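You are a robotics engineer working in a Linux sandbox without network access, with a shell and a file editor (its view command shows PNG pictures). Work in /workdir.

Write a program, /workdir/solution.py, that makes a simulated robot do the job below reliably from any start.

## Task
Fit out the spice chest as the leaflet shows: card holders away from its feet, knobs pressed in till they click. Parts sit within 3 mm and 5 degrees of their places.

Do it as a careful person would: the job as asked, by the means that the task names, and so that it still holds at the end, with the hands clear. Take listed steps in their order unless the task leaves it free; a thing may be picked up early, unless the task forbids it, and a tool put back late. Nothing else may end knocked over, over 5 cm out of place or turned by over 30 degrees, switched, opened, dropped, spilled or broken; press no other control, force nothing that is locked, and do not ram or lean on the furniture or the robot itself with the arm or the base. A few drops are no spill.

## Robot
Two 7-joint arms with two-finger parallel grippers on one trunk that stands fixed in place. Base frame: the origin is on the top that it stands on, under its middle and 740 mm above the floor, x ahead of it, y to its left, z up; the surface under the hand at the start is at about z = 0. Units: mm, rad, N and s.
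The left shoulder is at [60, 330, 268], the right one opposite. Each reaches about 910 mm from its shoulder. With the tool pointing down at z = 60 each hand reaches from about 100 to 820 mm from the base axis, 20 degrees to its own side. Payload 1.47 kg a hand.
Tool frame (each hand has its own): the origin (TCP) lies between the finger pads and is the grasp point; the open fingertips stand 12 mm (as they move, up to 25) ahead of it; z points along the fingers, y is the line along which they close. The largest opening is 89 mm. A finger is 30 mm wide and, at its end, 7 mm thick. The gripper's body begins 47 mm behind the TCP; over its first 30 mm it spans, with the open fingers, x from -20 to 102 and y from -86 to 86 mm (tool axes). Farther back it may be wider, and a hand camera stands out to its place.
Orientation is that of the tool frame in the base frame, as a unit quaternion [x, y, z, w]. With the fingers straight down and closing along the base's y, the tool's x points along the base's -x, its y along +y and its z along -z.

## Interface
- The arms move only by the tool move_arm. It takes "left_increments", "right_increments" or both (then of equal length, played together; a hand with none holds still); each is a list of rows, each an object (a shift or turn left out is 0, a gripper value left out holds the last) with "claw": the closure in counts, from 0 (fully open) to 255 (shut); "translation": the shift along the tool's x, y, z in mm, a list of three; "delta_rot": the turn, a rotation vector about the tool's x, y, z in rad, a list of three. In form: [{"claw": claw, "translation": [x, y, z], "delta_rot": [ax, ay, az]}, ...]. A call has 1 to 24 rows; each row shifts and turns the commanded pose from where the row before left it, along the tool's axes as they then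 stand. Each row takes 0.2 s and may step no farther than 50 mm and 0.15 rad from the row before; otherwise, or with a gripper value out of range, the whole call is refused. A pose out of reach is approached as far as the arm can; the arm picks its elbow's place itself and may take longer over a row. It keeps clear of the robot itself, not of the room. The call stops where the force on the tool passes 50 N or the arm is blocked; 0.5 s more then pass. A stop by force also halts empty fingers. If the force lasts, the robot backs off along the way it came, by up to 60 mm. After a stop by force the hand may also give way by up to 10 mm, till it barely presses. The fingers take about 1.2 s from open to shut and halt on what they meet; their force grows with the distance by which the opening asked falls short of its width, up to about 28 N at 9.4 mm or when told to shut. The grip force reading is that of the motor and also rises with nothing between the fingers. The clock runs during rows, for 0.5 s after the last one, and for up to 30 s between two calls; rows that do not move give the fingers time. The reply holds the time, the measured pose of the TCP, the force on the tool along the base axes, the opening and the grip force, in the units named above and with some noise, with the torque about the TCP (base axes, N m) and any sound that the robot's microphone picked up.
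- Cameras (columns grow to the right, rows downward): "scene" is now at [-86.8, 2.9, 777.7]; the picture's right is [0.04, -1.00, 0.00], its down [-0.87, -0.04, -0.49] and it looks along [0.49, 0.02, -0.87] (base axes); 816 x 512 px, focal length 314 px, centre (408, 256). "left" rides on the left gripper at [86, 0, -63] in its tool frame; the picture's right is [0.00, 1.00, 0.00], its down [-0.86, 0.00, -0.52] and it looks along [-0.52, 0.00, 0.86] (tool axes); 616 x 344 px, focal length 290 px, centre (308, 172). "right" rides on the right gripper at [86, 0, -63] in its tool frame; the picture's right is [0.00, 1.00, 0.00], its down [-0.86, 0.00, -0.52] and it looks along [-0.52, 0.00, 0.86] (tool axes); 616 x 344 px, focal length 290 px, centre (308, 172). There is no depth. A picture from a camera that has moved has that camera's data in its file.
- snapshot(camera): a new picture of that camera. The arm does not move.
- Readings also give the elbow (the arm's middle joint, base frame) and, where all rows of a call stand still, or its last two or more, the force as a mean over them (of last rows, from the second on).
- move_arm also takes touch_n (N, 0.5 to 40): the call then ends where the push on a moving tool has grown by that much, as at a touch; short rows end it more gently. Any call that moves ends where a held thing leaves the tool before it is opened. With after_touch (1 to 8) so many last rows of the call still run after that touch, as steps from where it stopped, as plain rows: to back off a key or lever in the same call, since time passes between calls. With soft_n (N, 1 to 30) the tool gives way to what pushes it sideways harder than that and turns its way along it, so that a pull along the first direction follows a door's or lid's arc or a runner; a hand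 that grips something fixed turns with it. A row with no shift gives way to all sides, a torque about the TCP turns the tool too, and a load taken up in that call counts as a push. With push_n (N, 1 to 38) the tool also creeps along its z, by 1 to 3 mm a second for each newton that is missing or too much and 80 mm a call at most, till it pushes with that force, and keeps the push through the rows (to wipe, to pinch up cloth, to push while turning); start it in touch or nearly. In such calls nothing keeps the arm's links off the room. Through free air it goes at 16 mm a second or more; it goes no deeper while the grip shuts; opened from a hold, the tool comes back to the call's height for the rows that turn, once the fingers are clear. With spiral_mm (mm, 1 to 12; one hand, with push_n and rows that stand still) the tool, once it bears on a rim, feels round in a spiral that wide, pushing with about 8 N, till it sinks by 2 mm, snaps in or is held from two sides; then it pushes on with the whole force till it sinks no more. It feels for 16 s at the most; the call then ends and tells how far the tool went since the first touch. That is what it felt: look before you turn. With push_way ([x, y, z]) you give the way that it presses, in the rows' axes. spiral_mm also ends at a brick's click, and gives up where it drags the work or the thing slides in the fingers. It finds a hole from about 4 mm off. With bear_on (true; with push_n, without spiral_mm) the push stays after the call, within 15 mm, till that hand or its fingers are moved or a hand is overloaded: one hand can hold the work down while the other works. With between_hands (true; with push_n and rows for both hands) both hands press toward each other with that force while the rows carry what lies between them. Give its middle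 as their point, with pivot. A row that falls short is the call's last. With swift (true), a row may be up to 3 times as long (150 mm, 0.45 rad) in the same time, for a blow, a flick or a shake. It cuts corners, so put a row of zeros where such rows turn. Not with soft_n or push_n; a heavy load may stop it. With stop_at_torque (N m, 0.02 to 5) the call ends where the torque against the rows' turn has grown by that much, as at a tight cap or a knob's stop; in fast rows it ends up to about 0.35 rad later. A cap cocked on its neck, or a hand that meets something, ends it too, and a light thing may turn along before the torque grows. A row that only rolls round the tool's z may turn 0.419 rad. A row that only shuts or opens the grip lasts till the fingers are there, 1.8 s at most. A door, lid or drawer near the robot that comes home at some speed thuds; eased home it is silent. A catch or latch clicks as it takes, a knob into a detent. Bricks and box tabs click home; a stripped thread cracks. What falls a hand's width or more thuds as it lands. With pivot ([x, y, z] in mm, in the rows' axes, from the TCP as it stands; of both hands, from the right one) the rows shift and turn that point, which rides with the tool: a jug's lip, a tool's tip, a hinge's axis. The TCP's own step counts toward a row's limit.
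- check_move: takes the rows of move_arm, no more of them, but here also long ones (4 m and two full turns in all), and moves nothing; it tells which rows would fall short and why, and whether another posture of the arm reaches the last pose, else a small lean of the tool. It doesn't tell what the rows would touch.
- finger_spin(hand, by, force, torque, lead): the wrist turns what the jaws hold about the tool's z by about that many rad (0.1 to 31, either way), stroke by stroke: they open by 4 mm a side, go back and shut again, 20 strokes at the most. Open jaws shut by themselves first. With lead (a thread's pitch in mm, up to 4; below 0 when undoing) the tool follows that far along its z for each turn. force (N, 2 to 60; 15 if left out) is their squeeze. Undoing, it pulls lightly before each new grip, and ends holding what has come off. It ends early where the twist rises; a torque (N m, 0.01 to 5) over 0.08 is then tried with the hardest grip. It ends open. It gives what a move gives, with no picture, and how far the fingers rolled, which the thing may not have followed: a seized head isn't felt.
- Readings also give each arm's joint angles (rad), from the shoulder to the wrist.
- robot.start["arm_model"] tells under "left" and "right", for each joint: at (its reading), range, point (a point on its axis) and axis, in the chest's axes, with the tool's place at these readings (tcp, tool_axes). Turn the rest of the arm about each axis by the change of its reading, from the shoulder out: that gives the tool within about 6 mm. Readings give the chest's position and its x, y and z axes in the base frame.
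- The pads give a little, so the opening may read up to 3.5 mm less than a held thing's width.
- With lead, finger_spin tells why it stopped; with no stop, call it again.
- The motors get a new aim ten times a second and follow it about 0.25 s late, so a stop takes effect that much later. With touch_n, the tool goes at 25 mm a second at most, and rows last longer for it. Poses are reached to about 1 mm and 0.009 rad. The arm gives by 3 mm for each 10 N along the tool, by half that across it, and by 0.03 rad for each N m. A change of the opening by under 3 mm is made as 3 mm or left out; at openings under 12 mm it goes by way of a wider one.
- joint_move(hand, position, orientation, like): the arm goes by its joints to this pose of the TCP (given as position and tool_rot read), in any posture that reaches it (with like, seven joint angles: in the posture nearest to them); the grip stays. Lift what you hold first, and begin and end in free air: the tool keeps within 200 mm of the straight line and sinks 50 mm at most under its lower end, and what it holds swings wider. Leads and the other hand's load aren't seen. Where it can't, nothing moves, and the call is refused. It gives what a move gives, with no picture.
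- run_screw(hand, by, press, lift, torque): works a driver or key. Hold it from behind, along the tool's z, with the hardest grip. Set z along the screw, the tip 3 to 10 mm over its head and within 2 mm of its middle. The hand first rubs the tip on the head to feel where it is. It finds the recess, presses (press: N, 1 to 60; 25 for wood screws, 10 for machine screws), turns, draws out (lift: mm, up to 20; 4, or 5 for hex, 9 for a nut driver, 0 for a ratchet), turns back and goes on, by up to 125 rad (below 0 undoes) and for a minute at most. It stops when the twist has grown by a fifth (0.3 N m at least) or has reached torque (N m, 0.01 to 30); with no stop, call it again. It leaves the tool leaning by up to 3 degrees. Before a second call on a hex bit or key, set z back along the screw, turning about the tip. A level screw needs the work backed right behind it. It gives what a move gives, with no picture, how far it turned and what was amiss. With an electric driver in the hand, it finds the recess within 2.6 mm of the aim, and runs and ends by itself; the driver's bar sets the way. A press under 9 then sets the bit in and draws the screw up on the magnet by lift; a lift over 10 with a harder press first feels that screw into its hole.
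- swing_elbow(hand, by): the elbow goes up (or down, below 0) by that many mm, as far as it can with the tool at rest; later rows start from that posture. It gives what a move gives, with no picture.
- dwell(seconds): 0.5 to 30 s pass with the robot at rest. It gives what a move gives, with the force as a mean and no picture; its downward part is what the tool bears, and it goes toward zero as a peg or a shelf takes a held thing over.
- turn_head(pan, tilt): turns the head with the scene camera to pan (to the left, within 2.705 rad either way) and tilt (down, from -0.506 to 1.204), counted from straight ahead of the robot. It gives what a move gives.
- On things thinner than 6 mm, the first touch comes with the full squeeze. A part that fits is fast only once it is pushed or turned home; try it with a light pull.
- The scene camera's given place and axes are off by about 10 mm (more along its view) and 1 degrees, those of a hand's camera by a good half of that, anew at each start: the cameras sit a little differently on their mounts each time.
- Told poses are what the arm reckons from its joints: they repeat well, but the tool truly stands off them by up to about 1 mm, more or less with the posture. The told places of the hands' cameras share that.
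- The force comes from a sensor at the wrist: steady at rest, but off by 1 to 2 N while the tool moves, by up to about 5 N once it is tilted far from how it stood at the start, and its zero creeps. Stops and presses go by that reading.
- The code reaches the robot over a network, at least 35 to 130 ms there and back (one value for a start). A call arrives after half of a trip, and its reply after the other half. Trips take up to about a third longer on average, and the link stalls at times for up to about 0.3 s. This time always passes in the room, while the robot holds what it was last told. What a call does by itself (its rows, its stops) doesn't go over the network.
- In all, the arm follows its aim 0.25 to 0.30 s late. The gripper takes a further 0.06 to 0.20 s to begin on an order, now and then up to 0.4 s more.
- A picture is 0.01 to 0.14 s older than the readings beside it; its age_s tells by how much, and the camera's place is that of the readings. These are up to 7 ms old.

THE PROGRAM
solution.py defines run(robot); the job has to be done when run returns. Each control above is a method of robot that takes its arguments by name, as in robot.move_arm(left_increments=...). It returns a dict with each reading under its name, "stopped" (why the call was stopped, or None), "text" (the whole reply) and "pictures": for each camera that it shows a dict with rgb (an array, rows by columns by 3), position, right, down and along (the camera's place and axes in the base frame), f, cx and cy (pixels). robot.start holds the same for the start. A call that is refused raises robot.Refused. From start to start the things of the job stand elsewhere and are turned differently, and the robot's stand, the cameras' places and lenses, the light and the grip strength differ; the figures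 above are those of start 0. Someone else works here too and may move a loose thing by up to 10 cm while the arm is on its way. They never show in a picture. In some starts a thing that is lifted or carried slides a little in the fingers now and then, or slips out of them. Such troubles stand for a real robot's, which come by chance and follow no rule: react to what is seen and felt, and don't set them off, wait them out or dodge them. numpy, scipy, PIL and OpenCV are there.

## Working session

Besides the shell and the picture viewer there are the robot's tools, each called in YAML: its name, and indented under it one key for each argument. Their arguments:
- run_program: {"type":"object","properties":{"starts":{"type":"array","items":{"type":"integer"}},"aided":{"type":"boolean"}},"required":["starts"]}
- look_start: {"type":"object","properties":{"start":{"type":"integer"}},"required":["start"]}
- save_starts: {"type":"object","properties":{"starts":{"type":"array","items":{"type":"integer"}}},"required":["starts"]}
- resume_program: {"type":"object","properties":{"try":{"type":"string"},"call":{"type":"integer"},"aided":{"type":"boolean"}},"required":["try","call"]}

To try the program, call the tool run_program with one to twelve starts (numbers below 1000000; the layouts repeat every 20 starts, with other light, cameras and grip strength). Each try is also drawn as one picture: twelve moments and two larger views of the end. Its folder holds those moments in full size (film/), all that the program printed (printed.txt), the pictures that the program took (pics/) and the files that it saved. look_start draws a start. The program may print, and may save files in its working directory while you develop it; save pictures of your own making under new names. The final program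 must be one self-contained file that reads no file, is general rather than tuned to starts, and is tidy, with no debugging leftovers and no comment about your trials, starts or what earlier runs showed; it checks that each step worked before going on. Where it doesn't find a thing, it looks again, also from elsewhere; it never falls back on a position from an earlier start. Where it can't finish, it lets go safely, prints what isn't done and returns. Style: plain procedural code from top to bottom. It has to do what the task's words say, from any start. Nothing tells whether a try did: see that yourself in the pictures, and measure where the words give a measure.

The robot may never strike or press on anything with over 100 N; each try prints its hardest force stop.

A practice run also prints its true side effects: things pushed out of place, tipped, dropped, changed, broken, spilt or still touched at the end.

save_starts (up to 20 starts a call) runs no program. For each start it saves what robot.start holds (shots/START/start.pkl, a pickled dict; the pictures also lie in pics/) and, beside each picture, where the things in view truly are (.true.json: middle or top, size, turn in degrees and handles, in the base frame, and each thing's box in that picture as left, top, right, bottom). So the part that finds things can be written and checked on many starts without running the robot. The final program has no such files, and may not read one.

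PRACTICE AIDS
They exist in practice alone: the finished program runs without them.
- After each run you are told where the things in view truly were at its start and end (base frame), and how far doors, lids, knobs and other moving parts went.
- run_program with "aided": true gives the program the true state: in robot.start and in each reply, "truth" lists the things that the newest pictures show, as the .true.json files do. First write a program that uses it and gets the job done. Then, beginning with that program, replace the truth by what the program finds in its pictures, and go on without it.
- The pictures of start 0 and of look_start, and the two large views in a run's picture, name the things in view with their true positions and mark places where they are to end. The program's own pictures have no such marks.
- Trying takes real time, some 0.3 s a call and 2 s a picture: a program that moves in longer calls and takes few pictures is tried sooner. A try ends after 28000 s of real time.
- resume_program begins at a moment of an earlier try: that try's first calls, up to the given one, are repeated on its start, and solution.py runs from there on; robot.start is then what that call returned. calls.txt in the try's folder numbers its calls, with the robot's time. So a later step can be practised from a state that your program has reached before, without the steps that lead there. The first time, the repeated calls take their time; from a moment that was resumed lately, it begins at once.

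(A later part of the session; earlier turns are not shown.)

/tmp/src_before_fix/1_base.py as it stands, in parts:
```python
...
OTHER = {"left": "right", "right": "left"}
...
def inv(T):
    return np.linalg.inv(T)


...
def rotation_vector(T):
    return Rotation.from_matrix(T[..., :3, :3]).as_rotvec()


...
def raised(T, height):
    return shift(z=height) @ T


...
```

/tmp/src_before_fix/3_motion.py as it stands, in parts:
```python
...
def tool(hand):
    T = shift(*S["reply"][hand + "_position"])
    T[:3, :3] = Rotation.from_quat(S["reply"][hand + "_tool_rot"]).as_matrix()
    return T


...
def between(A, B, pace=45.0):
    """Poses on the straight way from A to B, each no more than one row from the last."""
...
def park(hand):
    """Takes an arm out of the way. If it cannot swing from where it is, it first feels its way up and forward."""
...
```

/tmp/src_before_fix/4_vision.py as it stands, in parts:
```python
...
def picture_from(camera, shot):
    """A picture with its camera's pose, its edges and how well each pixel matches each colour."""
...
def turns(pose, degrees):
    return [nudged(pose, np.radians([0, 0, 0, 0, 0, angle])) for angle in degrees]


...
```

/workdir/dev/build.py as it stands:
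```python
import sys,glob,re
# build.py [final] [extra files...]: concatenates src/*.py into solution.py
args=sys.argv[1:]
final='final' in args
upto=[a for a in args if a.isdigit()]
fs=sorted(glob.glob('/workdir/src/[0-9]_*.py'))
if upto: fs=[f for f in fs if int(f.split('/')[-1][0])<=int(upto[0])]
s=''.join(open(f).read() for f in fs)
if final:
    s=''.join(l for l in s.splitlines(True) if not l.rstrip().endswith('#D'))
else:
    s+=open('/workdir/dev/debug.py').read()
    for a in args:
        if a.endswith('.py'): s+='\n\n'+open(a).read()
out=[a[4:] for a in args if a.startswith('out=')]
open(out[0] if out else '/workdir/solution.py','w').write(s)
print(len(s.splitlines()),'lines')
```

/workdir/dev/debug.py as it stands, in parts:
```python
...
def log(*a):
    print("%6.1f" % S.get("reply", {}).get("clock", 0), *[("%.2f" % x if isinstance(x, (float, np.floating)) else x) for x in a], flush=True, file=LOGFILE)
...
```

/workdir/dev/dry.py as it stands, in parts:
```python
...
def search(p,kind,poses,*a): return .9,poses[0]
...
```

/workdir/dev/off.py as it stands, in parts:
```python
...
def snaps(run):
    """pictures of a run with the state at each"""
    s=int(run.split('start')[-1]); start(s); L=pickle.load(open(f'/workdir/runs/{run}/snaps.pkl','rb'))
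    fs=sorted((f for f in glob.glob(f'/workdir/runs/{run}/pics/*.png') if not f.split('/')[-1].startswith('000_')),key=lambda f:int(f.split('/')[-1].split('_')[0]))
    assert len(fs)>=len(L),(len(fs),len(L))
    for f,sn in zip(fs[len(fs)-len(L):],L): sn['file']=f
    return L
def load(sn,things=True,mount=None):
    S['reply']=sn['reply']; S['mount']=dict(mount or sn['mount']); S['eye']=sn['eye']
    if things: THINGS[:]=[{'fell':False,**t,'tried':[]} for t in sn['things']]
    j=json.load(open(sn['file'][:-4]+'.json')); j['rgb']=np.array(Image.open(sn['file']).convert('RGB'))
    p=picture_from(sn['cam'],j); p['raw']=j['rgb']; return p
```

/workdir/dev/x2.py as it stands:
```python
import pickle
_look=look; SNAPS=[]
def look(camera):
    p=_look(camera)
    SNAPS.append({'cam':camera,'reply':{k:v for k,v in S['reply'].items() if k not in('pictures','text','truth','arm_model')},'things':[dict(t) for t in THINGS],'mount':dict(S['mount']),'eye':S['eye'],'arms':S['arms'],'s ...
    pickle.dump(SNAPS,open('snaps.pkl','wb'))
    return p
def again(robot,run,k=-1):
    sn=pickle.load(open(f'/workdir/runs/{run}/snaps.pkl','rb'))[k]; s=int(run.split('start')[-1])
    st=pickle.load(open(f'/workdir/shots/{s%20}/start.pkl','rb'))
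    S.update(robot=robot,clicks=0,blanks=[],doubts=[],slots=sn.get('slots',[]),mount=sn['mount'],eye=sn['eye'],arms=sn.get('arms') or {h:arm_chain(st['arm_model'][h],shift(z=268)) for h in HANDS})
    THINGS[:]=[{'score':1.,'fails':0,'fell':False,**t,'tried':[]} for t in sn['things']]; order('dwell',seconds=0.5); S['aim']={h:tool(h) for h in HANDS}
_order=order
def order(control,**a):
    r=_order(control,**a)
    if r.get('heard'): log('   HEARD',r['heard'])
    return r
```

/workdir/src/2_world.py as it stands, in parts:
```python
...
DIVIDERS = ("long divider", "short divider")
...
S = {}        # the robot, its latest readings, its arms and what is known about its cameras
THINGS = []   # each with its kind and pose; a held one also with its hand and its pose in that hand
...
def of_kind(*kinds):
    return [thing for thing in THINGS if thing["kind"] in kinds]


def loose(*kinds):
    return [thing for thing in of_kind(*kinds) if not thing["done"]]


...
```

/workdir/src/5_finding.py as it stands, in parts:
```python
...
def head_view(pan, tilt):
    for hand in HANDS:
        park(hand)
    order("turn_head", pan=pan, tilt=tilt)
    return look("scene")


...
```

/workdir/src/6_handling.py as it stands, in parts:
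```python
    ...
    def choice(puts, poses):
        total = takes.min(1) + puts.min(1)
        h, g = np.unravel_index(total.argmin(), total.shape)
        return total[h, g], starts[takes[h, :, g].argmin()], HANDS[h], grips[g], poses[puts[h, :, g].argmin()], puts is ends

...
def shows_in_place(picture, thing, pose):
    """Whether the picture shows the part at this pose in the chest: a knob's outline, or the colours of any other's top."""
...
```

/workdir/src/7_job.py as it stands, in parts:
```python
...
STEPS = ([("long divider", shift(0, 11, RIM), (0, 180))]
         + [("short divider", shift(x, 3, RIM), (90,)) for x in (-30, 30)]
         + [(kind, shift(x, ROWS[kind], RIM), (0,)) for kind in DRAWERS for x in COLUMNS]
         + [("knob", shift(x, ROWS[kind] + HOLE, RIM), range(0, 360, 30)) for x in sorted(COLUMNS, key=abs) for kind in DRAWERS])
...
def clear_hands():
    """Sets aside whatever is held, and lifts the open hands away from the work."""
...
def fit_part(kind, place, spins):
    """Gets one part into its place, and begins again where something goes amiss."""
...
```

View /workdir/pics/a.png

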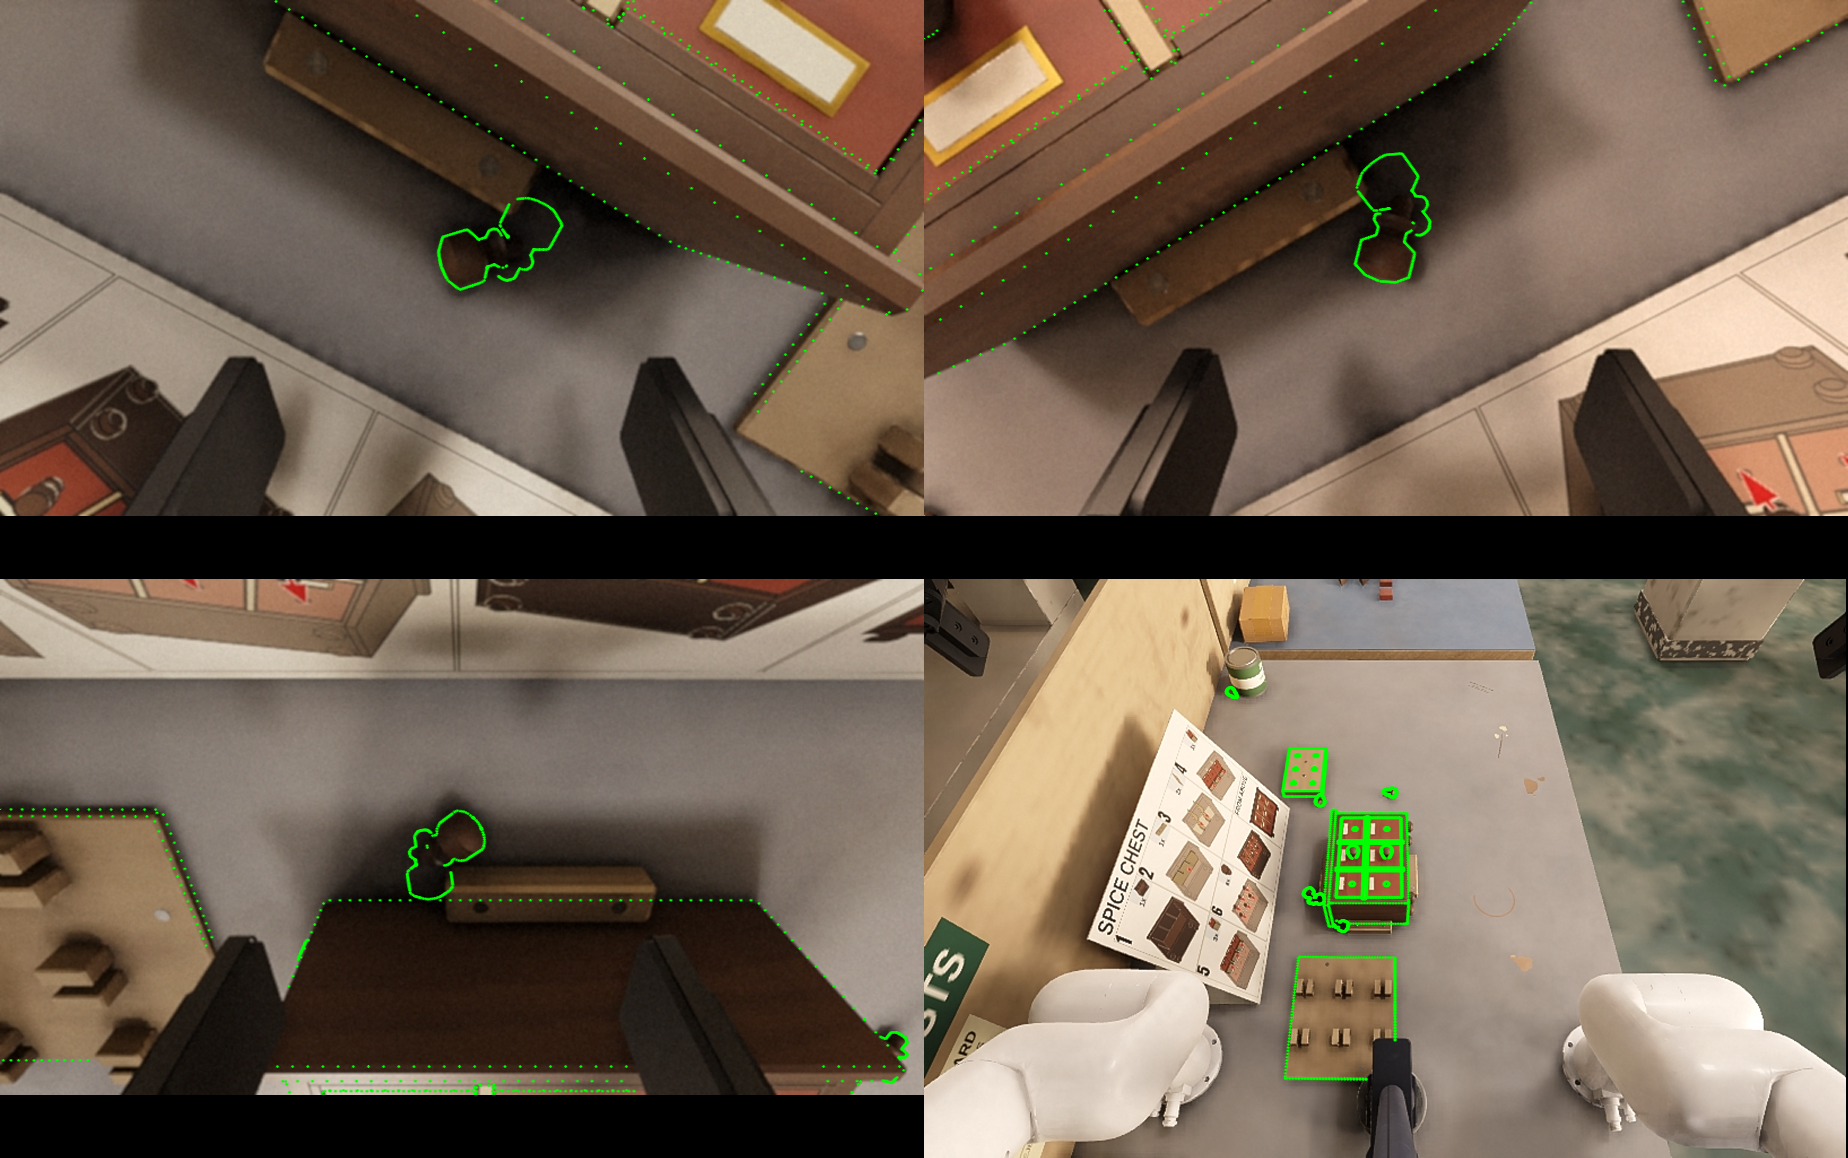

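```bash
cd /workdir && cat > dev/x4.py <<'EOF'
import json,glob
from PIL import Image
def bench_from(run,k):
    L=pickle.load(open(f'/workdir/runs/{run}/snaps.pkl','rb'))
    fs=sorted((f for f in glob.glob(f'/workdir/runs/{run}/pics/*.png') if not f.split('/')[-1].startswith('000_')),key=lambda f:int(f.split('/')[-1].split('_')[0]))
    f=fs[len(fs)-len(L):][k]; j=json.load(open(f[:-4]+'.json')); j['rgb']=np.array(Image.open(f).convert('RGB'))
    r=S['reply']; S['reply']=L[k]['reply']; S['bench']=picture_from('scene',j); S['reply']=r
def run(robot):
    global glance,find,move_on
    again(robot,'031_start102',121); bench_from('031_start102',117)
    g,f,m=glance,find,move_on
    def m1(*a):
        global glance,find,move_on
        glance,find,move_on=g,f,m; return True
    glance=lambda k:None; find=lambda k:[t for t in loose('knob') if t['pose'][2,3]>70][0]; move_on=m1
    find('knob')['tried']=[('left',np.eye(4))]
    try: fit_part(*STEPS[-1])
    except Trouble as e: print('STOPPED',e)
    clear_hands()
EOF
python3 dev/build.py dev/x2.py dev/x4.py
```

```text
1993 lines
```

resume_program:
  try: "031_start102"
  call: 857

```text
start 102: the program ran to its end; ended at 1666 s after 59 calls; force stops 0; side effects: none; picture: runs/032_start102/film.png
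truly, at the start (base frame, mm): long divider middle [135.0, 145.0, 43.0], turned 0.0 degrees; short divider middle [135.0, 15.0, 43.0], turned 0.0 degrees; short divider middle [135.0, 80.0, 43.0], turned 0.0 degrees; deep drawer middle [526.0, -139.0, 37.0], turned -158.0 degrees; deep drawer middle [599.0, -30.0, 37.0], turned 88.0 degrees; deep drawer middle [847.0, 216.0, 37.0], turned -87.0 degrees; shallow drawer middle [683.0, 316.0, 37.0], turned 11.0 degrees; shallow drawer middle [785.0, -86.0, 37.0], turned -4.0 degrees; shallow drawer middle [760.0, 16.0, 37.0], turned 133.0 degrees; turned knob middle [390.0, 167.0, 8.0], turned -86.0 degrees; turned knob middle [561.0, 186.0, 8.0], turned 169.0 degrees; turned knob middle [762.0, 163.0, 8.0], turned 18.0 degrees; turned knob middle [291.0, 198.0, 8.0], turned 153.0 degrees; turned knob middle [677.0, 126.0, 8.0], turned 66.0 degrees; turned knob middle [842.0, 124.0, 8.0], turned 84.0 degrees; leaflet middle [394.0, 341.0, 133.0], turned 2.0 degrees
truly, at the end (base frame, mm): long divider middle [400.0, 48.0, 42.0], turned 0.0 degrees; short divider middle [370.0, 40.0, 42.0], turned 90.0 degrees; short divider middle [431.0, 40.0, 42.0], turned 90.0 degrees; deep drawer middle [400.0, 14.0, 42.0], turned 0.0 degrees; deep drawer middle [340.0, 14.0, 42.0], turned 0.0 degrees; deep drawer middle [460.0, 14.0, 42.0], turned 0.0 degrees; shallow drawer middle [400.0, 74.0, 42.0], turned 0.0 degrees; shallow drawer middle [460.0, 74.0, 42.0], turned 0.0 degrees; shallow drawer middle [341.0, 74.0, 42.0], turned 0.0 degrees; turned knob middle [460.0, 10.0, 86.0], turned -105.0 degrees; turned knob middle [340.0, 10.0, 86.0], turned -166.0 degrees; turned knob middle [460.0, 70.0, 86.0], turned 77.0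 degrees; turned knob middle [400.0, 10.0, 86.0], turned -164.0 degrees; turned knob middle [341.0, 70.0, 86.0], turned -165.0 degrees; turned knob middle [400.0, 70.0, 86.0], turned -164.0 degrees; spice chest middle [400.0, 38.0, 42.0], turned 0.0 degrees
Trying again: the knob does not stand in its hole.
```

```bash
cd /workdir && python3 - <<'EOF'
import glob,re,collections,os
seen={}
for f in sorted(glob.glob('runs/0[1-3]*/log.txt')):
    s=int(f.split('start')[-1].split('/')[0]); L=open(f).read().splitlines()
    if not any('camera' in l for l in L) or not any('DONE' in l for l in L): continue
    g=None; ev=[]; n=0; plan=''
    for i,l in enumerate(L):
        if ' PLAN ' in l: plan=l.split('PLAN')[1]
        if 'gripped' in l: g=float(l.split()[0]); n+=1
        if 'slipped out' in l:
            thud=any('thud' in x for x in L[i-2:i]); row=[re.search(r'in row (\d+)',x) for x in L[i-3:i] if 'STOP' in x]
            ev.append('%s#%d +%.1f%s%s'%(l.split('the ')[1].split(' slipped')[0].replace(' ','_'),n,float(l.split()[0])-g,' thud' if thud else '', ' r'+row[0][1] if row and row[0] else ''))
    print(f.split('/')[1],n,*ev,sep=' | ') if ev else None
    seen[f]=(n,len(ev))
print(len(seen),sum(v[0] for v in seen.values()),sum(v[1] for v in seen.values()),sum(v[1]>0 for v in seen.values()))
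EOF
```

```text
022_start0 | 19 | knob#16 +1.5 r4
023_start11 | 7 | deep_drawer#7 +1.9 r4
023_start2 | 6 | deep_drawer#6 +1.7 r4
023_start6 | 21 | knob#16 +3.9 thud
025_start15 | 18 | short_divider#3 +1.6 r4
025_start17 | 20 | knob#15 +5.1 r3
025_start2 | 24 | knob#14 +3.6 thud
026_start20 | 18 | knob#10 +3.1 thud
026_start29 | 22 | knob#13 +5.2 thud
031_start102 | 25 | shallow_drawer#10 +1.4 r4 | knob#23 +5.0 thud
031_start106 | 23 | long_divider#1 +1.5 r4
031_start115 | 18 | deep_drawer#4 +1.7 r4
031_start117 | 22 | shallow_drawer#11 +1.5 r4 | knob#21 +5.5 r3
031_start119 | 26 | deep_drawer#7 +3.2 thud | deep_drawer#9 +1.5 r4 | deep_drawer#11 +1.6 r4 | deep_drawer#13 +4.3 thud | knob#25 +7.7 r1
45 853 20 14
```

```bash
cd /workdir
cp -r src /tmp/src_031 && cat > dev/x5.py <<'EOF'
# practice only: lets go of a divider on the way from the rack to the chest
import os
class Dropped(Exception): pass
START=int(os.getcwd().split('start')[-1]) if 'start' in os.getcwd() else 0
_put_in=put_in
def put_in(thing,goal):
    rng=np.random.default_rng(int(abs(S['mount']['left'][0])*1e4)); n=len([t for t in of_kind(*DIVIDERS) if t['done']])
    if n<rng.choice([0,0,1,2]): return _put_in(thing,goal)
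    hand=thing['hand']; f=rng.uniform(0.1,0.85); A=S['aim'][hand]; park(OTHER[hand])
    Bs=[raised(g@inv(thing['held']),74+35) for g in turns(goal,[0])]; way=between(A,Bs[0],20)
    k=max(int(f*len(way)),1); way=[A]+way[:k+2]
    steps=[inv(a)@b for a,b in zip(way,way[1:])]; rows=[{"translation": s[:3,3].tolist(), "delta_rot": rotation_vector(s).tolist()} for s in steps]
    rows[k-1]['claw']=170
    order('move_arm',**{hand+'_increments':rows[-24:]}); S['aim'][hand]=tool(hand); log('DROP',thing['kind'],f)
    order('dwell',seconds=1); look(hand); raise Dropped
_run=run
def run(robot):
    try: _run(robot)
    except Dropped:
        for t in THINGS: t['hand']=None
        head_view(0,1)
EOF
python3 dev/build.py dev/x2.py dev/x5.py
```

```text
1995 lines
```

run_program:
  starts: [40,41,43,44,48,49,50,52,53,55]

```text
start 40: the program ran to its end; ended at 147 s after 57 calls; force stops 0; side effects: none; picture: runs/033_start40/film.png
truly, at the start (base frame, mm): long divider middle [714.0, 297.0, 43.0], turned -135.0 degrees; short divider middle [622.0, 389.0, 43.0], turned -135.0 degrees; short divider middle [668.0, 343.0, 43.0], turned -135.0 degrees; deep drawer middle [295.0, 290.0, 37.0], turned -136.0 degrees; deep drawer middle [195.0, 184.0, 37.0], turned -120.0 degrees; deep drawer middle [129.0, 52.0, 37.0], turned -106.0 degrees; shallow drawer middle [310.0, -199.0, 37.0], turned -149.0 degrees; shallow drawer middle [294.0, 68.0, 37.0], turned 0.0 degrees; shallow drawer middle [433.0, -13.0, 37.0], turned 65.0 degrees; turned knob middle [541.0, 90.0, 8.0], turned 148.0 degrees; turned knob middle [356.0, -253.0, 8.0], turned -22.0 degrees; turned knob middle [180.0, -125.0, 8.0], turned 42.0 degrees; turned knob middle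 [465.0, 59.0, 8.0], turned 165.0 degrees; turned knob middle [423.0, -172.0, 8.0], turned -123.0 degrees; turned knob middle [380.0, 33.0, 8.0], turned 55.0 degrees; leaflet middle [712.0, 33.0, 133.0], turned -138.0 degrees
truly, at the end (base frame, mm): long divider middle [657.0, 272.0, 43.0], turned -136.0 degrees; short divider middle [622.0, 389.0, 43.0], turned -135.0 degrees; short divider middle [668.0, 343.0, 43.0], turned -135.0 degrees; deep drawer middle [295.0, 290.0, 37.0], turned -136.0 degrees; deep drawer middle [195.0, 184.0, 37.0], turned -120.0 degrees; deep drawer middle [129.0, 52.0, 37.0], turned -106.0 degrees; shallow drawer middle [310.0, -199.0, 37.0], turned -149.0 degrees; shallow drawer middle [294.0, 68.0, 37.0], turned 0.0 degrees; shallow drawer middle [433.0, -13.0, 37.0], turned 65.0 degrees; turned knob middle [541.0, 90.0, 8.0], turned 148.0 degrees; turned knob middle [356.0, -253.0, 8.0], turned -22.0 degrees; turned knob middle [180.0, -125.0, 8.0], turned 42.0 degrees; turned knob middle [465.0, 59.0, 8.0], turned 165.0 degrees; turned knob middle [423.0, -172.0, 8.0], turned -123.0 degrees; turned knob middle [380.0, 33.0, 8.0], turned 55.0 degrees

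start 41: the program ran to its end; ended at 144 s after 58 calls; force stops 0; side effects: none; picture: runs/033_start41/film.png
truly, at the start (base frame, mm): long divider middle [714.0, 297.0, 43.0], turned -135.0 degrees; short divider middle [622.0, 389.0, 43.0], turned -135.0 degrees; short divider middle [668.0, 343.0, 43.0], turned -135.0 degrees; deep drawer middle [127.0, -109.0, 37.0], turned -43.0 degrees; deep drawer middle [241.0, 14.0, 37.0], turned 21.0 degrees; deep drawer middle [237.0, -280.0, 37.0], turned -150.0 degrees; shallow drawer middle [333.0, 49.0, 37.0], turned 177.0 degrees; shallow drawer middle [305.0, -40.0, 37.0], turned -132.0 degrees; shallow drawer middle [257.0, 206.0, 37.0], turned -143.0 degrees; turned knob middle [466.0, -12.0, 8.0], turned 2.0 degrees; turned knob middle [403.0, -205.0, 8.0], turned -87.0 degrees; turned knob middle [388.0, -240.0, 8.0], turned 65.0 degrees; turned knob middle [283.0, -111.0, 8.0], turned 160.0 degrees; turned knob middle [473.0, 21.0, 8.0], turned -91.0 degrees; turned knob middle [308.0, -206.0, 8.0], turned -44.0 degrees; spice chest middle [451.0, 185.0, 42.0], turned -135.0 degrees
truly, at the end (base frame, mm): long divider middle [648.0, 299.0, 40.0], turned -136.0 degrees; short divider middle [622.0, 389.0, 43.0], turned -135.0 degrees; short divider middle [666.0, 345.0, 43.0], turned -135.0 degrees; deep drawer middle [127.0, -109.0, 37.0], turned -43.0 degrees; deep drawer middle [241.0, 14.0, 37.0], turned 21.0 degrees; deep drawer middle [237.0, -280.0, 37.0], turned -150.0 degrees; shallow drawer middle [333.0, 49.0, 37.0], turned 177.0 degrees; shallow drawer middle [305.0, -40.0, 37.0], turned -132.0 degrees; shallow drawer middle [257.0, 206.0, 37.0], turned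 -143.0 degrees; turned knob middle [466.0, -12.0, 8.0], turned 2.0 degrees; turned knob middle [403.0, -205.0, 8.0], turned -87.0 degrees; turned knob middle [388.0, -240.0, 8.0], turned 65.0 degrees; turned knob middle [283.0, -111.0, 8.0], turned 160.0 degrees; turned knob middle [473.0, 21.0, 8.0], turned -91.0 degrees; turned knob middle [308.0, -206.0, 8.0], turned -44.0 degrees

start 43: the program ran to its end; ended at 12 s after 8 calls; force stops 0; side effects: none; picture: runs/033_start43/film.png
truly, at the start (base frame, mm): long divider middle [135.0, 145.0, 43.0], turned 0.0 degrees; short divider middle [135.0, 15.0, 43.0], turned 0.0 degrees; short divider middle [135.0, 80.0, 43.0], turned 0.0 degrees; deep drawer middle [623.0, 25.0, 37.0], turned 72.0 degrees; deep drawer middle [725.0, 10.0, 37.0], turned -173.0 degrees; deep drawer middle [878.0, 169.0, 37.0], turned 72.0 degrees; shallow drawer middle [299.0, 157.0, 37.0], turned -4.0 degrees; shallow drawer middle [791.0, 218.0, 37.0], turned -94.0 degrees; shallow drawer middle [710.0, 90.0, 37.0], turned -4.0 degrees; turned knob middle [609.0, -76.0, 8.0], turned -45.0 degrees; turned knob middle [769.0, 279.0, 8.0], turned -19.0 degrees; turned knob middle [857.0, 58.0, 8.0], turned 54.0 degrees; turned knob middle [579.0, 122.0, 8.0], turned 62.0 degrees; turned knob middle [708.0, -50.0, 8.0], turned 36.0 degrees; turned knob middle [638.0, -40.0, 8.0], turned 173.0 degrees; spice chest middle [400.0, 38.0, 42.0], turned 0.0 degrees
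truly, at the end (base frame, mm): long divider middle [135.0, 145.0, 43.0], turned 0.0 degrees; short divider middle [135.0, 15.0, 43.0], turned 0.0 degrees; short divider middle [135.0, 80.0, 43.0], turned 0.0 degrees; deep drawer middle [623.0, 25.0, 37.0], turned 72.0 degrees; deep drawer middle [725.0, 10.0, 37.0], turned -173.0 degrees; deep drawer middle [878.0, 169.0, 37.0], turned 72.0 degrees; shallow drawer middle [299.0, 157.0, 37.0], turned -4.0 degrees; shallow drawer middle [791.0, 218.0, 37.0], turned -94.0 degrees; shallow drawer middle [710.0, 90.0, 37.0], turned -4.0 degrees; turned knob middle [609.0, -76.0, 8.0], turned -45.0 degrees; turned knob middle [769.0, 279.0, 8.0], turned -19.0 degrees; turned knob middle [857.0, 58.0, 8.0], turned 54.0 degrees; turned knob middle [579.0, 122.0, 8.0], turned 62.0 degrees; turned knob middle [708.0, -50.0, 8.0], turned 36.0 degrees; turned knob middle [638.0, -40.0, 8.0], turned 173.0 degrees
Stopped, because no view of that place. Not fitted: long divider, short divider, short divider, deep drawer, deep drawer, deep drawer, shallow drawer, shallow drawer, shallow drawer, knob, knob, knob, knob, knob, knob.

start 44: the program ran to its end; ended at 255 s after 128 calls; force stops 0; side effects: none; picture: runs/033_start44/film.png
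truly, at the start (base frame, mm): long divider middle [714.0, 297.0, 43.0], turned -135.0 degrees; short divider middle [622.0, 389.0, 43.0], turned -135.0 degrees; short divider middle [668.0, 343.0, 43.0], turned -135.0 degrees; deep drawer middle [236.0, 37.0, 37.0], turned 92.0 degrees; deep drawer middle [407.0, -255.0, 37.0], turned 117.0 degrees; deep drawer middle [153.0, -132.0, 37.0], turned 50.0 degrees; shallow drawer middle [393.0, 6.0, 37.0], turned -113.0 degrees; shallow drawer middle [321.0, 76.0, 37.0], turned -42.0 degrees; shallow drawer middle [267.0, 261.0, 37.0], turned -58.0 degrees; turned knob middle [317.0, -251.0, 8.0], turned 27.0 degrees; turned knob middle [192.0, -19.0, 8.0], turned 52.0 degrees; turned knob middle [478.0, -145.0, 8.0], turned -121.0 degrees; turned knob middle [268.0, -179.0, 8.0], turned -29.0 degrees; turned knob middle [290.0, -126.0, 8.0], turned -57.0 degrees; turned knob middle [237.0, -63.0, 8.0], turned 121.0 degrees; spice chest middle [451.0, 185.0, 42.0], turned -135.0 degrees
truly, at the end (base frame, mm): long divider middle [458.0, 178.0, 42.0], turned -135.0 degrees; short divider middle [474.0, 205.0, 42.0], turned -45.0 degrees; short divider middle [578.0, 301.0, 24.0], turned -105.0 degrees; deep drawer middle [236.0, 37.0, 37.0], turned 92.0 degrees; deep drawer middle [407.0, -255.0, 37.0], turned 117.0 degrees; deep drawer middle [153.0, -132.0, 37.0], turned 50.0 degrees; shallow drawer middle [393.0, 6.0, 37.0], turned -113.0 degrees; shallow drawer middle [321.0, 76.0, 37.0], turned -42.0 degrees; shallow drawer middle [267.0, 261.0, 37.0], turned -58.0 degrees; turned knob middle [317.0, -251.0, 8.0], turned 27.0 degrees; turned knob middle [192.0, -19.0, 8.0], turned 52.0 degrees; turned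 knob middle [478.0, -145.0, 8.0], turned -121.0 degrees; turned knob middle [268.0, -179.0, 8.0], turned -29.0 degrees; turned knob middle [290.0, -126.0, 8.0], turned -57.0 degrees; turned knob middle [237.0, -63.0, 8.0], turned 121.0 degrees

start 48: the program ran to its end; ended at 144 s after 57 calls; force stops 0; side effects: none; picture: runs/033_start48/film.png
truly, at the start (base frame, mm): long divider middle [679.0, 332.0, 43.0], turned -135.0 degrees; short divider middle [587.0, 424.0, 43.0], turned -135.0 degrees; short divider middle [633.0, 378.0, 43.0], turned -135.0 degrees; deep drawer middle [208.0, 240.0, 37.0], turned 85.0 degrees; deep drawer middle [188.0, 30.0, 37.0], turned -27.0 degrees; deep drawer middle [108.0, -135.0, 37.0], turned -150.0 degrees; shallow drawer middle [466.0, 43.0, 37.0], turned 47.0 degrees; shallow drawer middle [295.0, 55.0, 37.0], turned 71.0 degrees; shallow drawer middle [125.0, 95.0, 37.0], turned 146.0 degrees; turned knob middle [367.0, -162.0, 8.0], turned -87.0 degrees; turned knob middle [236.0, -75.0, 8.0], turned -85.0 degrees; turned knob middle [419.0, -162.0, 9.0], turned 71.0 degrees; turned knob middle [386.0, -199.0, 8.0], turned -137.0 degrees; turned knob middle [334.0, -219.0, 8.0], turned -156.0 degrees; turned knob middle [261.0, -191.0, 8.0], turned -105.0 degrees; spice chest middle [416.0, 221.0, 42.0], turned -135.0 degrees
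truly, at the end (base frame, mm): long divider middle [570.0, 288.0, 86.0], turned -135.0 degrees; short divider middle [587.0, 424.0, 43.0], turned -135.0 degrees; short divider middle [633.0, 378.0, 43.0], turned -135.0 degrees; deep drawer middle [208.0, 240.0, 37.0], turned 85.0 degrees; deep drawer middle [188.0, 30.0, 37.0], turned -27.0 degrees; deep drawer middle [108.0, -135.0, 37.0], turned -150.0 degrees; shallow drawer middle [466.0, 43.0, 37.0], turned 47.0 degrees; shallow drawer middle [295.0, 55.0, 37.0], turned 71.0 degrees; shallow drawer middle [125.0, 95.0, 37.0], turned 146.0 degrees; turned knob middle [367.0, -162.0, 8.0], turned -87.0 degrees; turned knob middle [236.0, -75.0, 8.0], turned -85.0 degrees; turned knob middle [419.0, -162.0, 9.0], turned 71.0 degrees; turned knob middle [386.0, -199.0, 8.0], turned -137.0 degrees; turned knob middle [334.0, -219.0, 8.0], turned -156.0 degrees; turned knob middle [261.0, -191.0, 8.0], turned -105.0 degrees

start 49: the program ran to its end; ended at 191 s after 92 calls; force stops 0; side effects: none; picture: runs/033_start49/film.png
truly, at the start (base frame, mm): long divider middle [643.0, 297.0, 43.0], turned -135.0 degrees; short divider middle [552.0, 389.0, 43.0], turned -135.0 degrees; short divider middle [598.0, 343.0, 43.0], turned -135.0 degrees; deep drawer middle [209.0, 236.0, 37.0], turned -77.0 degrees; deep drawer middle [182.0, 116.0, 37.0], turned 5.0 degrees; deep drawer middle [110.0, -206.0, 37.0], turned -45.0 degrees; shallow drawer middle [498.0, 121.0, 37.0], turned -31.0 degrees; shallow drawer middle [120.0, -2.0, 37.0], turned 17.0 degrees; shallow drawer middle [407.0, -293.0, 37.0], turned 156.0 degrees; turned knob middle [292.0, 0.0, 8.0], turned -136.0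 degrees; turned knob middle [331.0, 52.0, 8.0], turned 176.0 degrees; turned knob middle [84.0, -101.0, 8.0], turned -164.0 degrees; turned knob middle [172.0, -45.0, 8.0], turned -16.0 degrees; turned knob middle [338.0, -170.0, 8.0], turned -172.0 degrees; turned knob middle [447.0, 80.0, 8.0], turned 37.0 degrees; leaflet middle [629.0, 21.0, 133.0], turned -136.0 degrees
truly, at the end (base frame, mm): long divider middle [388.0, 178.0, 42.0], turned -135.0 degrees; short divider middle [490.0, 392.0, 16.0], turned -133.0 degrees; short divider middle [598.0, 343.0, 43.0], turned -135.0 degrees; deep drawer middle [209.0, 236.0, 37.0], turned -77.0 degrees; deep drawer middle [182.0, 116.0, 37.0], turned 5.0 degrees; deep drawer middle [110.0, -206.0, 37.0], turned -45.0 degrees; shallow drawer middle [498.0, 121.0, 37.0], turned -31.0 degrees; shallow drawer middle [120.0, -2.0, 37.0], turned 17.0 degrees; shallow drawer middle [407.0, -293.0, 37.0], turned 156.0 degrees; turned knob middle [292.0, 0.0, 8.0], turned -136.0 degrees; turned knob middle [331.0, 52.0, 8.0], turned 176.0 degrees; turned knob middle [84.0, -101.0, 8.0], turned -164.0 degrees; turned knob middle [172.0, -45.0, 8.0], turned -16.0 degrees; turned knob middle [338.0, -170.0, 8.0], turned -172.0 degrees; turned knob middle [447.0, 80.0, 8.0], turned 37.0 degrees

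start 50: the program ran to its end; ended at 159 s after 66 calls; force stops 0; side effects: none; picture: runs/033_start50/film.png
truly, at the start (base frame, mm): long divider middle [135.0, 145.0, 43.0], turned 0.0 degrees; short divider middle [135.0, 15.0, 43.0], turned 0.0 degrees; short divider middle [135.0, 80.0, 43.0], turned 0.0 degrees; deep drawer middle [497.0, -134.0, 37.0], turned 77.0 degrees; deep drawer middle [689.0, -83.0, 37.0], turned -22.0 degrees; deep drawer middle [791.0, -50.0, 37.0], turned -18.0 degrees; shallow drawer middle [765.0, 320.0, 37.0], turned 17.0 degrees; shallow drawer middle [725.0, 102.0, 37.0], turned -107.0 degrees; shallow drawer middle [815.0, 96.0, 37.0], turned -87.0 degrees; turned knob middle [668.0, 113.0, 8.0], turned 142.0 degrees; turned knob middle [672.0, 256.0, 8.0], turned 57.0 degrees; turned knob middle [356.0, 153.0, 8.0], turned 175.0 degrees; turned knob middle [614.0, 5.0, 8.0], turned 18.0 degrees; turned knob middle [589.0, 155.0, 8.0], turned 104.0 degrees; leaflet middle [360.0, 316.0, 133.0], turned 0.0 degrees; spice chest middle [400.0, 38.0, 42.0], turned 0.0 degrees
truly, at the end (base frame, mm): long divider middle [251.0, 92.0, 89.0], turned -2.0 degrees; short divider middle [135.0, 15.0, 43.0], turned 0.0 degrees; short divider middle [135.0, 80.0, 43.0], turned 0.0 degrees; deep drawer middle [497.0, -134.0, 37.0], turned 77.0 degrees; deep drawer middle [689.0, -83.0, 37.0], turned -22.0 degrees; deep drawer middle [791.0, -50.0, 37.0], turned -18.0 degrees; shallow drawer middle [765.0, 320.0, 37.0], turned 17.0 degrees; shallow drawer middle [725.0, 102.0, 37.0], turned -107.0 degrees; shallow drawer middle [815.0, 96.0, 37.0], turned -87.0 degrees; turned knob middle [668.0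, 113.0, 8.0], turned 142.0 degrees; turned knob middle [672.0, 256.0, 8.0], turned 57.0 degrees; turned knob middle [356.0, 153.0, 8.0], turned 175.0 degrees; turned knob middle [614.0, 5.0, 8.0], turned 18.0 degrees; turned knob middle [589.0, 155.0, 8.0], turned 104.0 degrees

start 52: the program ran to its end; ended at 135 s after 58 calls; force stops 0; side effects: none; picture: runs/033_start52/film.png
truly, at the start (base frame, mm): long divider middle [714.0, 297.0, 43.0], turned -135.0 degrees; short divider middle [622.0, 389.0, 43.0], turned -135.0 degrees; short divider middle [668.0, 343.0, 43.0], turned -135.0 degrees; deep drawer middle [302.0, 99.0, 37.0], turned -127.0 degrees; deep drawer middle [502.0, 43.0, 37.0], turned -145.0 degrees; deep drawer middle [390.0, -224.0, 37.0], turned -61.0 degrees; shallow drawer middle [268.0, 287.0, 37.0], turned -170.0 degrees; shallow drawer middle [101.0, -98.0, 37.0], turned -21.0 degrees; shallow drawer middle [313.0, -20.0, 37.0], turned -131.0 degrees; turned knob middle [424.0, 34.0, 8.0], turned 53.0 degrees; turned knob middle [299.0, -199.0, 8.0], turned 166.0 degrees; turned knob middle [189.0, 55.0, 8.0], turned 127.0 degrees; turned knob middle [177.0, -20.0, 8.0], turned -98.0 degrees; turned knob middle [359.0, 39.0, 8.0], turned -101.0 degrees; turned knob middle [233.0, 117.0, 8.0], turned 10.0 degrees; spice chest middle [451.0, 185.0, 42.0], turned -135.0 degrees
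truly, at the end (base frame, mm): long divider middle [469.0, 226.0, 55.0], turned -135.0 degrees; short divider middle [622.0, 389.0, 43.0], turned -135.0 degrees; short divider middle [668.0, 343.0, 43.0], turned -135.0 degrees; deep drawer middle [302.0, 99.0, 37.0], turned -127.0 degrees; deep drawer middle [502.0, 43.0, 37.0], turned -145.0 degrees; deep drawer middle [390.0, -224.0, 37.0], turned -61.0 degrees; shallow drawer middle [268.0, 287.0, 37.0], turned -170.0 degrees; shallow drawer middle [101.0, -98.0, 37.0], turned -21.0 degrees; shallow drawer middle [313.0, -20.0, 37.0], turned -131.0 degrees; turned knob middle [424.0, 34.0, 8.0], turned 53.0 degrees; turned knob middle [299.0, -199.0, 8.0], turned 166.0 degrees; turned knob middle [189.0, 55.0, 8.0], turned 127.0 degrees; turned knob middle [177.0, -20.0, 8.0], turned -98.0 degrees; turned knob middle [359.0, 39.0, 8.0], turned -101.0 degrees; turned knob middle [233.0, 117.0, 8.0], turned 10.0 degrees

start 53: the program ran to its end; ended at 203 s after 97 calls; force stops 0; side effects: none; picture: runs/033_start53/film.png
truly, at the start (base frame, mm): long divider middle [714.0, 297.0, 43.0], turned -135.0 degrees; short divider middle [622.0, 389.0, 43.0], turned -135.0 degrees; short divider middle [668.0, 343.0, 43.0], turned -135.0 degrees; deep drawer middle [301.0, 79.0, 37.0], turned -131.0 degrees; deep drawer middle [247.0, 18.0, 37.0], turned -136.0 degrees; deep drawer middle [120.0, 7.0, 37.0], turned -127.0 degrees; shallow drawer middle [236.0, 207.0, 37.0], turned -46.0 degrees; shallow drawer middle [302.0, -52.0, 37.0], turned -135.0 degrees; shallow drawer middle [374.0, -275.0, 37.0], turned -54.0 degrees; turned knob middle [213.0, -140.0, 8.0], turned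 -40.0 degrees; turned knob middle [465.0, -173.0, 8.0], turned -108.0 degrees; turned knob middle [417.0, -31.0, 8.0], turned -144.0 degrees; turned knob middle [344.0, -20.0, 8.0], turned -39.0 degrees; turned knob middle [277.0, -103.0, 8.0], turned -45.0 degrees; turned knob middle [366.0, 43.0, 8.0], turned -49.0 degrees; spice chest middle [451.0, 185.0, 42.0], turned -135.0 degrees
truly, at the end (base frame, mm): long divider middle [458.0, 178.0, 42.0], turned -135.0 degrees; short divider middle [426.0, 387.0, 3.0], turned 135.0 degrees; short divider middle [668.0, 343.0, 43.0], turned -135.0 degrees; deep drawer middle [301.0, 79.0, 37.0], turned -131.0 degrees; deep drawer middle [247.0, 18.0, 37.0], turned -136.0 degrees; deep drawer middle [120.0, 7.0, 37.0], turned -127.0 degrees; shallow drawer middle [236.0, 207.0, 37.0], turned -46.0 degrees; shallow drawer middle [302.0, -52.0, 37.0], turned -135.0 degrees; shallow drawer middle [374.0, -275.0, 37.0], turned -54.0 degrees; turned knob middle [213.0, -140.0, 8.0], turned -40.0 degrees; turned knob middle [465.0, -173.0, 8.0], turned -108.0 degrees; turned knob middle [417.0, -31.0, 8.0], turned -144.0 degrees; turned knob middle [344.0, -20.0, 8.0], turned -39.0 degrees; turned knob middle [277.0, -103.0, 8.0], turned -45.0 degrees; turned knob middle [366.0, 43.0, 8.0], turned -49.0 degrees

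start 55: the program ran to its end; ended at 137 s after 57 calls; force stops 0; side effects: none; picture: runs/033_start55/film.png
truly, at the start (base frame, mm): long divider middle [714.0, 297.0, 43.0], turned -135.0 degrees; short divider middle [622.0, 389.0, 43.0], turned -135.0 degrees; short divider middle [668.0, 343.0, 43.0], turned -135.0 degrees; deep drawer middle [322.0, 77.0, 37.0], turned -141.0 degrees; deep drawer middle [264.0, -43.0, 37.0], turned 33.0 degrees; deep drawer middle [154.0, 215.0, 37.0], turned -96.0 degrees; shallow drawer middle [358.0, 9.0, 37.0], turned -139.0 degrees; shallow drawer middle [509.0, -149.0, 37.0], turned 70.0 degrees; shallow drawer middle [326.0, -258.0, 37.0], turned -145.0 degrees; turned knob middle [441.0, 21.0, 8.0], turned -64.0 degrees; turned knob middle [161.0, -160.0, 8.0], turned -69.0 degrees; turned knob middle [221.0, -99.0, 8.0], turned 28.0 degrees; turned knob middle [218.0, -172.0, 8.0], turned -73.0 degrees; turned knob middle [307.0, -186.0, 8.0], turned -87.0 degrees; turned knob middle [462.0, -21.0, 8.0], turned -56.0 degrees; spice chest middle [451.0, 185.0, 42.0], turned -135.0 degrees
truly, at the end (base frame, mm): long divider middle [638.0, 206.0, 17.0], turned -136.0 degrees; short divider middle [622.0, 389.0, 43.0], turned -135.0 degrees; short divider middle [668.0, 343.0, 43.0], turned -135.0 degrees; deep drawer middle [322.0, 77.0, 37.0], turned -141.0 degrees; deep drawer middle [264.0, -43.0, 37.0], turned 33.0 degrees; deep drawer middle [154.0, 215.0, 37.0], turned -96.0 degrees; shallow drawer middle [358.0, 9.0, 37.0], turned -139.0 degrees; shallow drawer middle [509.0, -149.0, 37.0], turned 70.0 degrees; shallow drawer middle [326.0, -258.0, 37.0], turned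 -145.0 degrees; turned knob middle [441.0, 21.0, 8.0], turned -64.0 degrees; turned knob middle [161.0, -160.0, 8.0], turned -69.0 degrees; turned knob middle [221.0, -99.0, 8.0], turned 28.0 degrees; turned knob middle [218.0, -172.0, 8.0], turned -73.0 degrees; turned knob middle [307.0, -186.0, 8.0], turned -87.0 degrees; turned knob middle [462.0, -21.0, 8.0], turned -56.0 degrees
```

```bash
cd /workdir; ls; ls runs | tail -20; wc -l src/*.py; cat runs/033_start43/log.txt | head -50; cat runs/033_start43/printed.txt | head; ls runs/033_start43/pics
```

```text
dev
pics
runs
shots
solution.py
src
start0
031_start107
031_start110
031_start111
031_start113
031_start114
031_start115
031_start116
031_start117
031_start119
032_start102
033_start40
033_start41
033_start43
033_start44
033_start48
033_start49
033_start50
033_start52
033_start53
033_start55
  221 src/1_base.py
  162 src/2_world.py
  228 src/3_motion.py
  378 src/4_vision.py
  438 src/5_finding.py
  397 src/6_handling.py
  109 src/7_job.py
 1933 total
  12.0 fixture chest 0.62 1.00 (array([378.35,  55.44,   0.  ]), np.float64(-0.8))
  12.0 fixture chest 0.75 1.00 (array([392.1 ,  40.45,  -0.  ]), np.float64(1.4))
  12.0 fixture leaflet 0.60 0.80 (array([316.04, 242.95,   0.  ]), np.float64(-0.3))
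  12.0 fixture leaflet 0.60 0.80 (array([316.04, 242.95,   0.  ]), np.float64(-0.3))
  12.0 fixture leaflet 0.60 0.80 (array([316.04, 242.95,   0.  ]), np.float64(-0.3))
  12.0 fixture rack 0.75 0.87 (array([127.67,  80.22,  -0.  ]), np.float64(1.4))
  12.0 fixture block 0.89 1.00 (array([650.37, 200.78,  -0.  ]), np.float64(1.4))
  12.0 board 18.13 408.28
  12.0 STOPPED no view of that place
Stopped, because no view of that place. Not fitted: long divider, short divider, short divider, deep drawer, deep drawer, deep drawer, shallow drawer, shallow drawer, shallow drawer, knob, knob, knob, knob, knob, knob.
000_left.json
000_left.png
000_right.json
000_right.png
000_scene.json
000_scene.png
005_scene.json
005_scene.png
007_scene.json
007_scene.png
009_scene.json
009_scene.png
```

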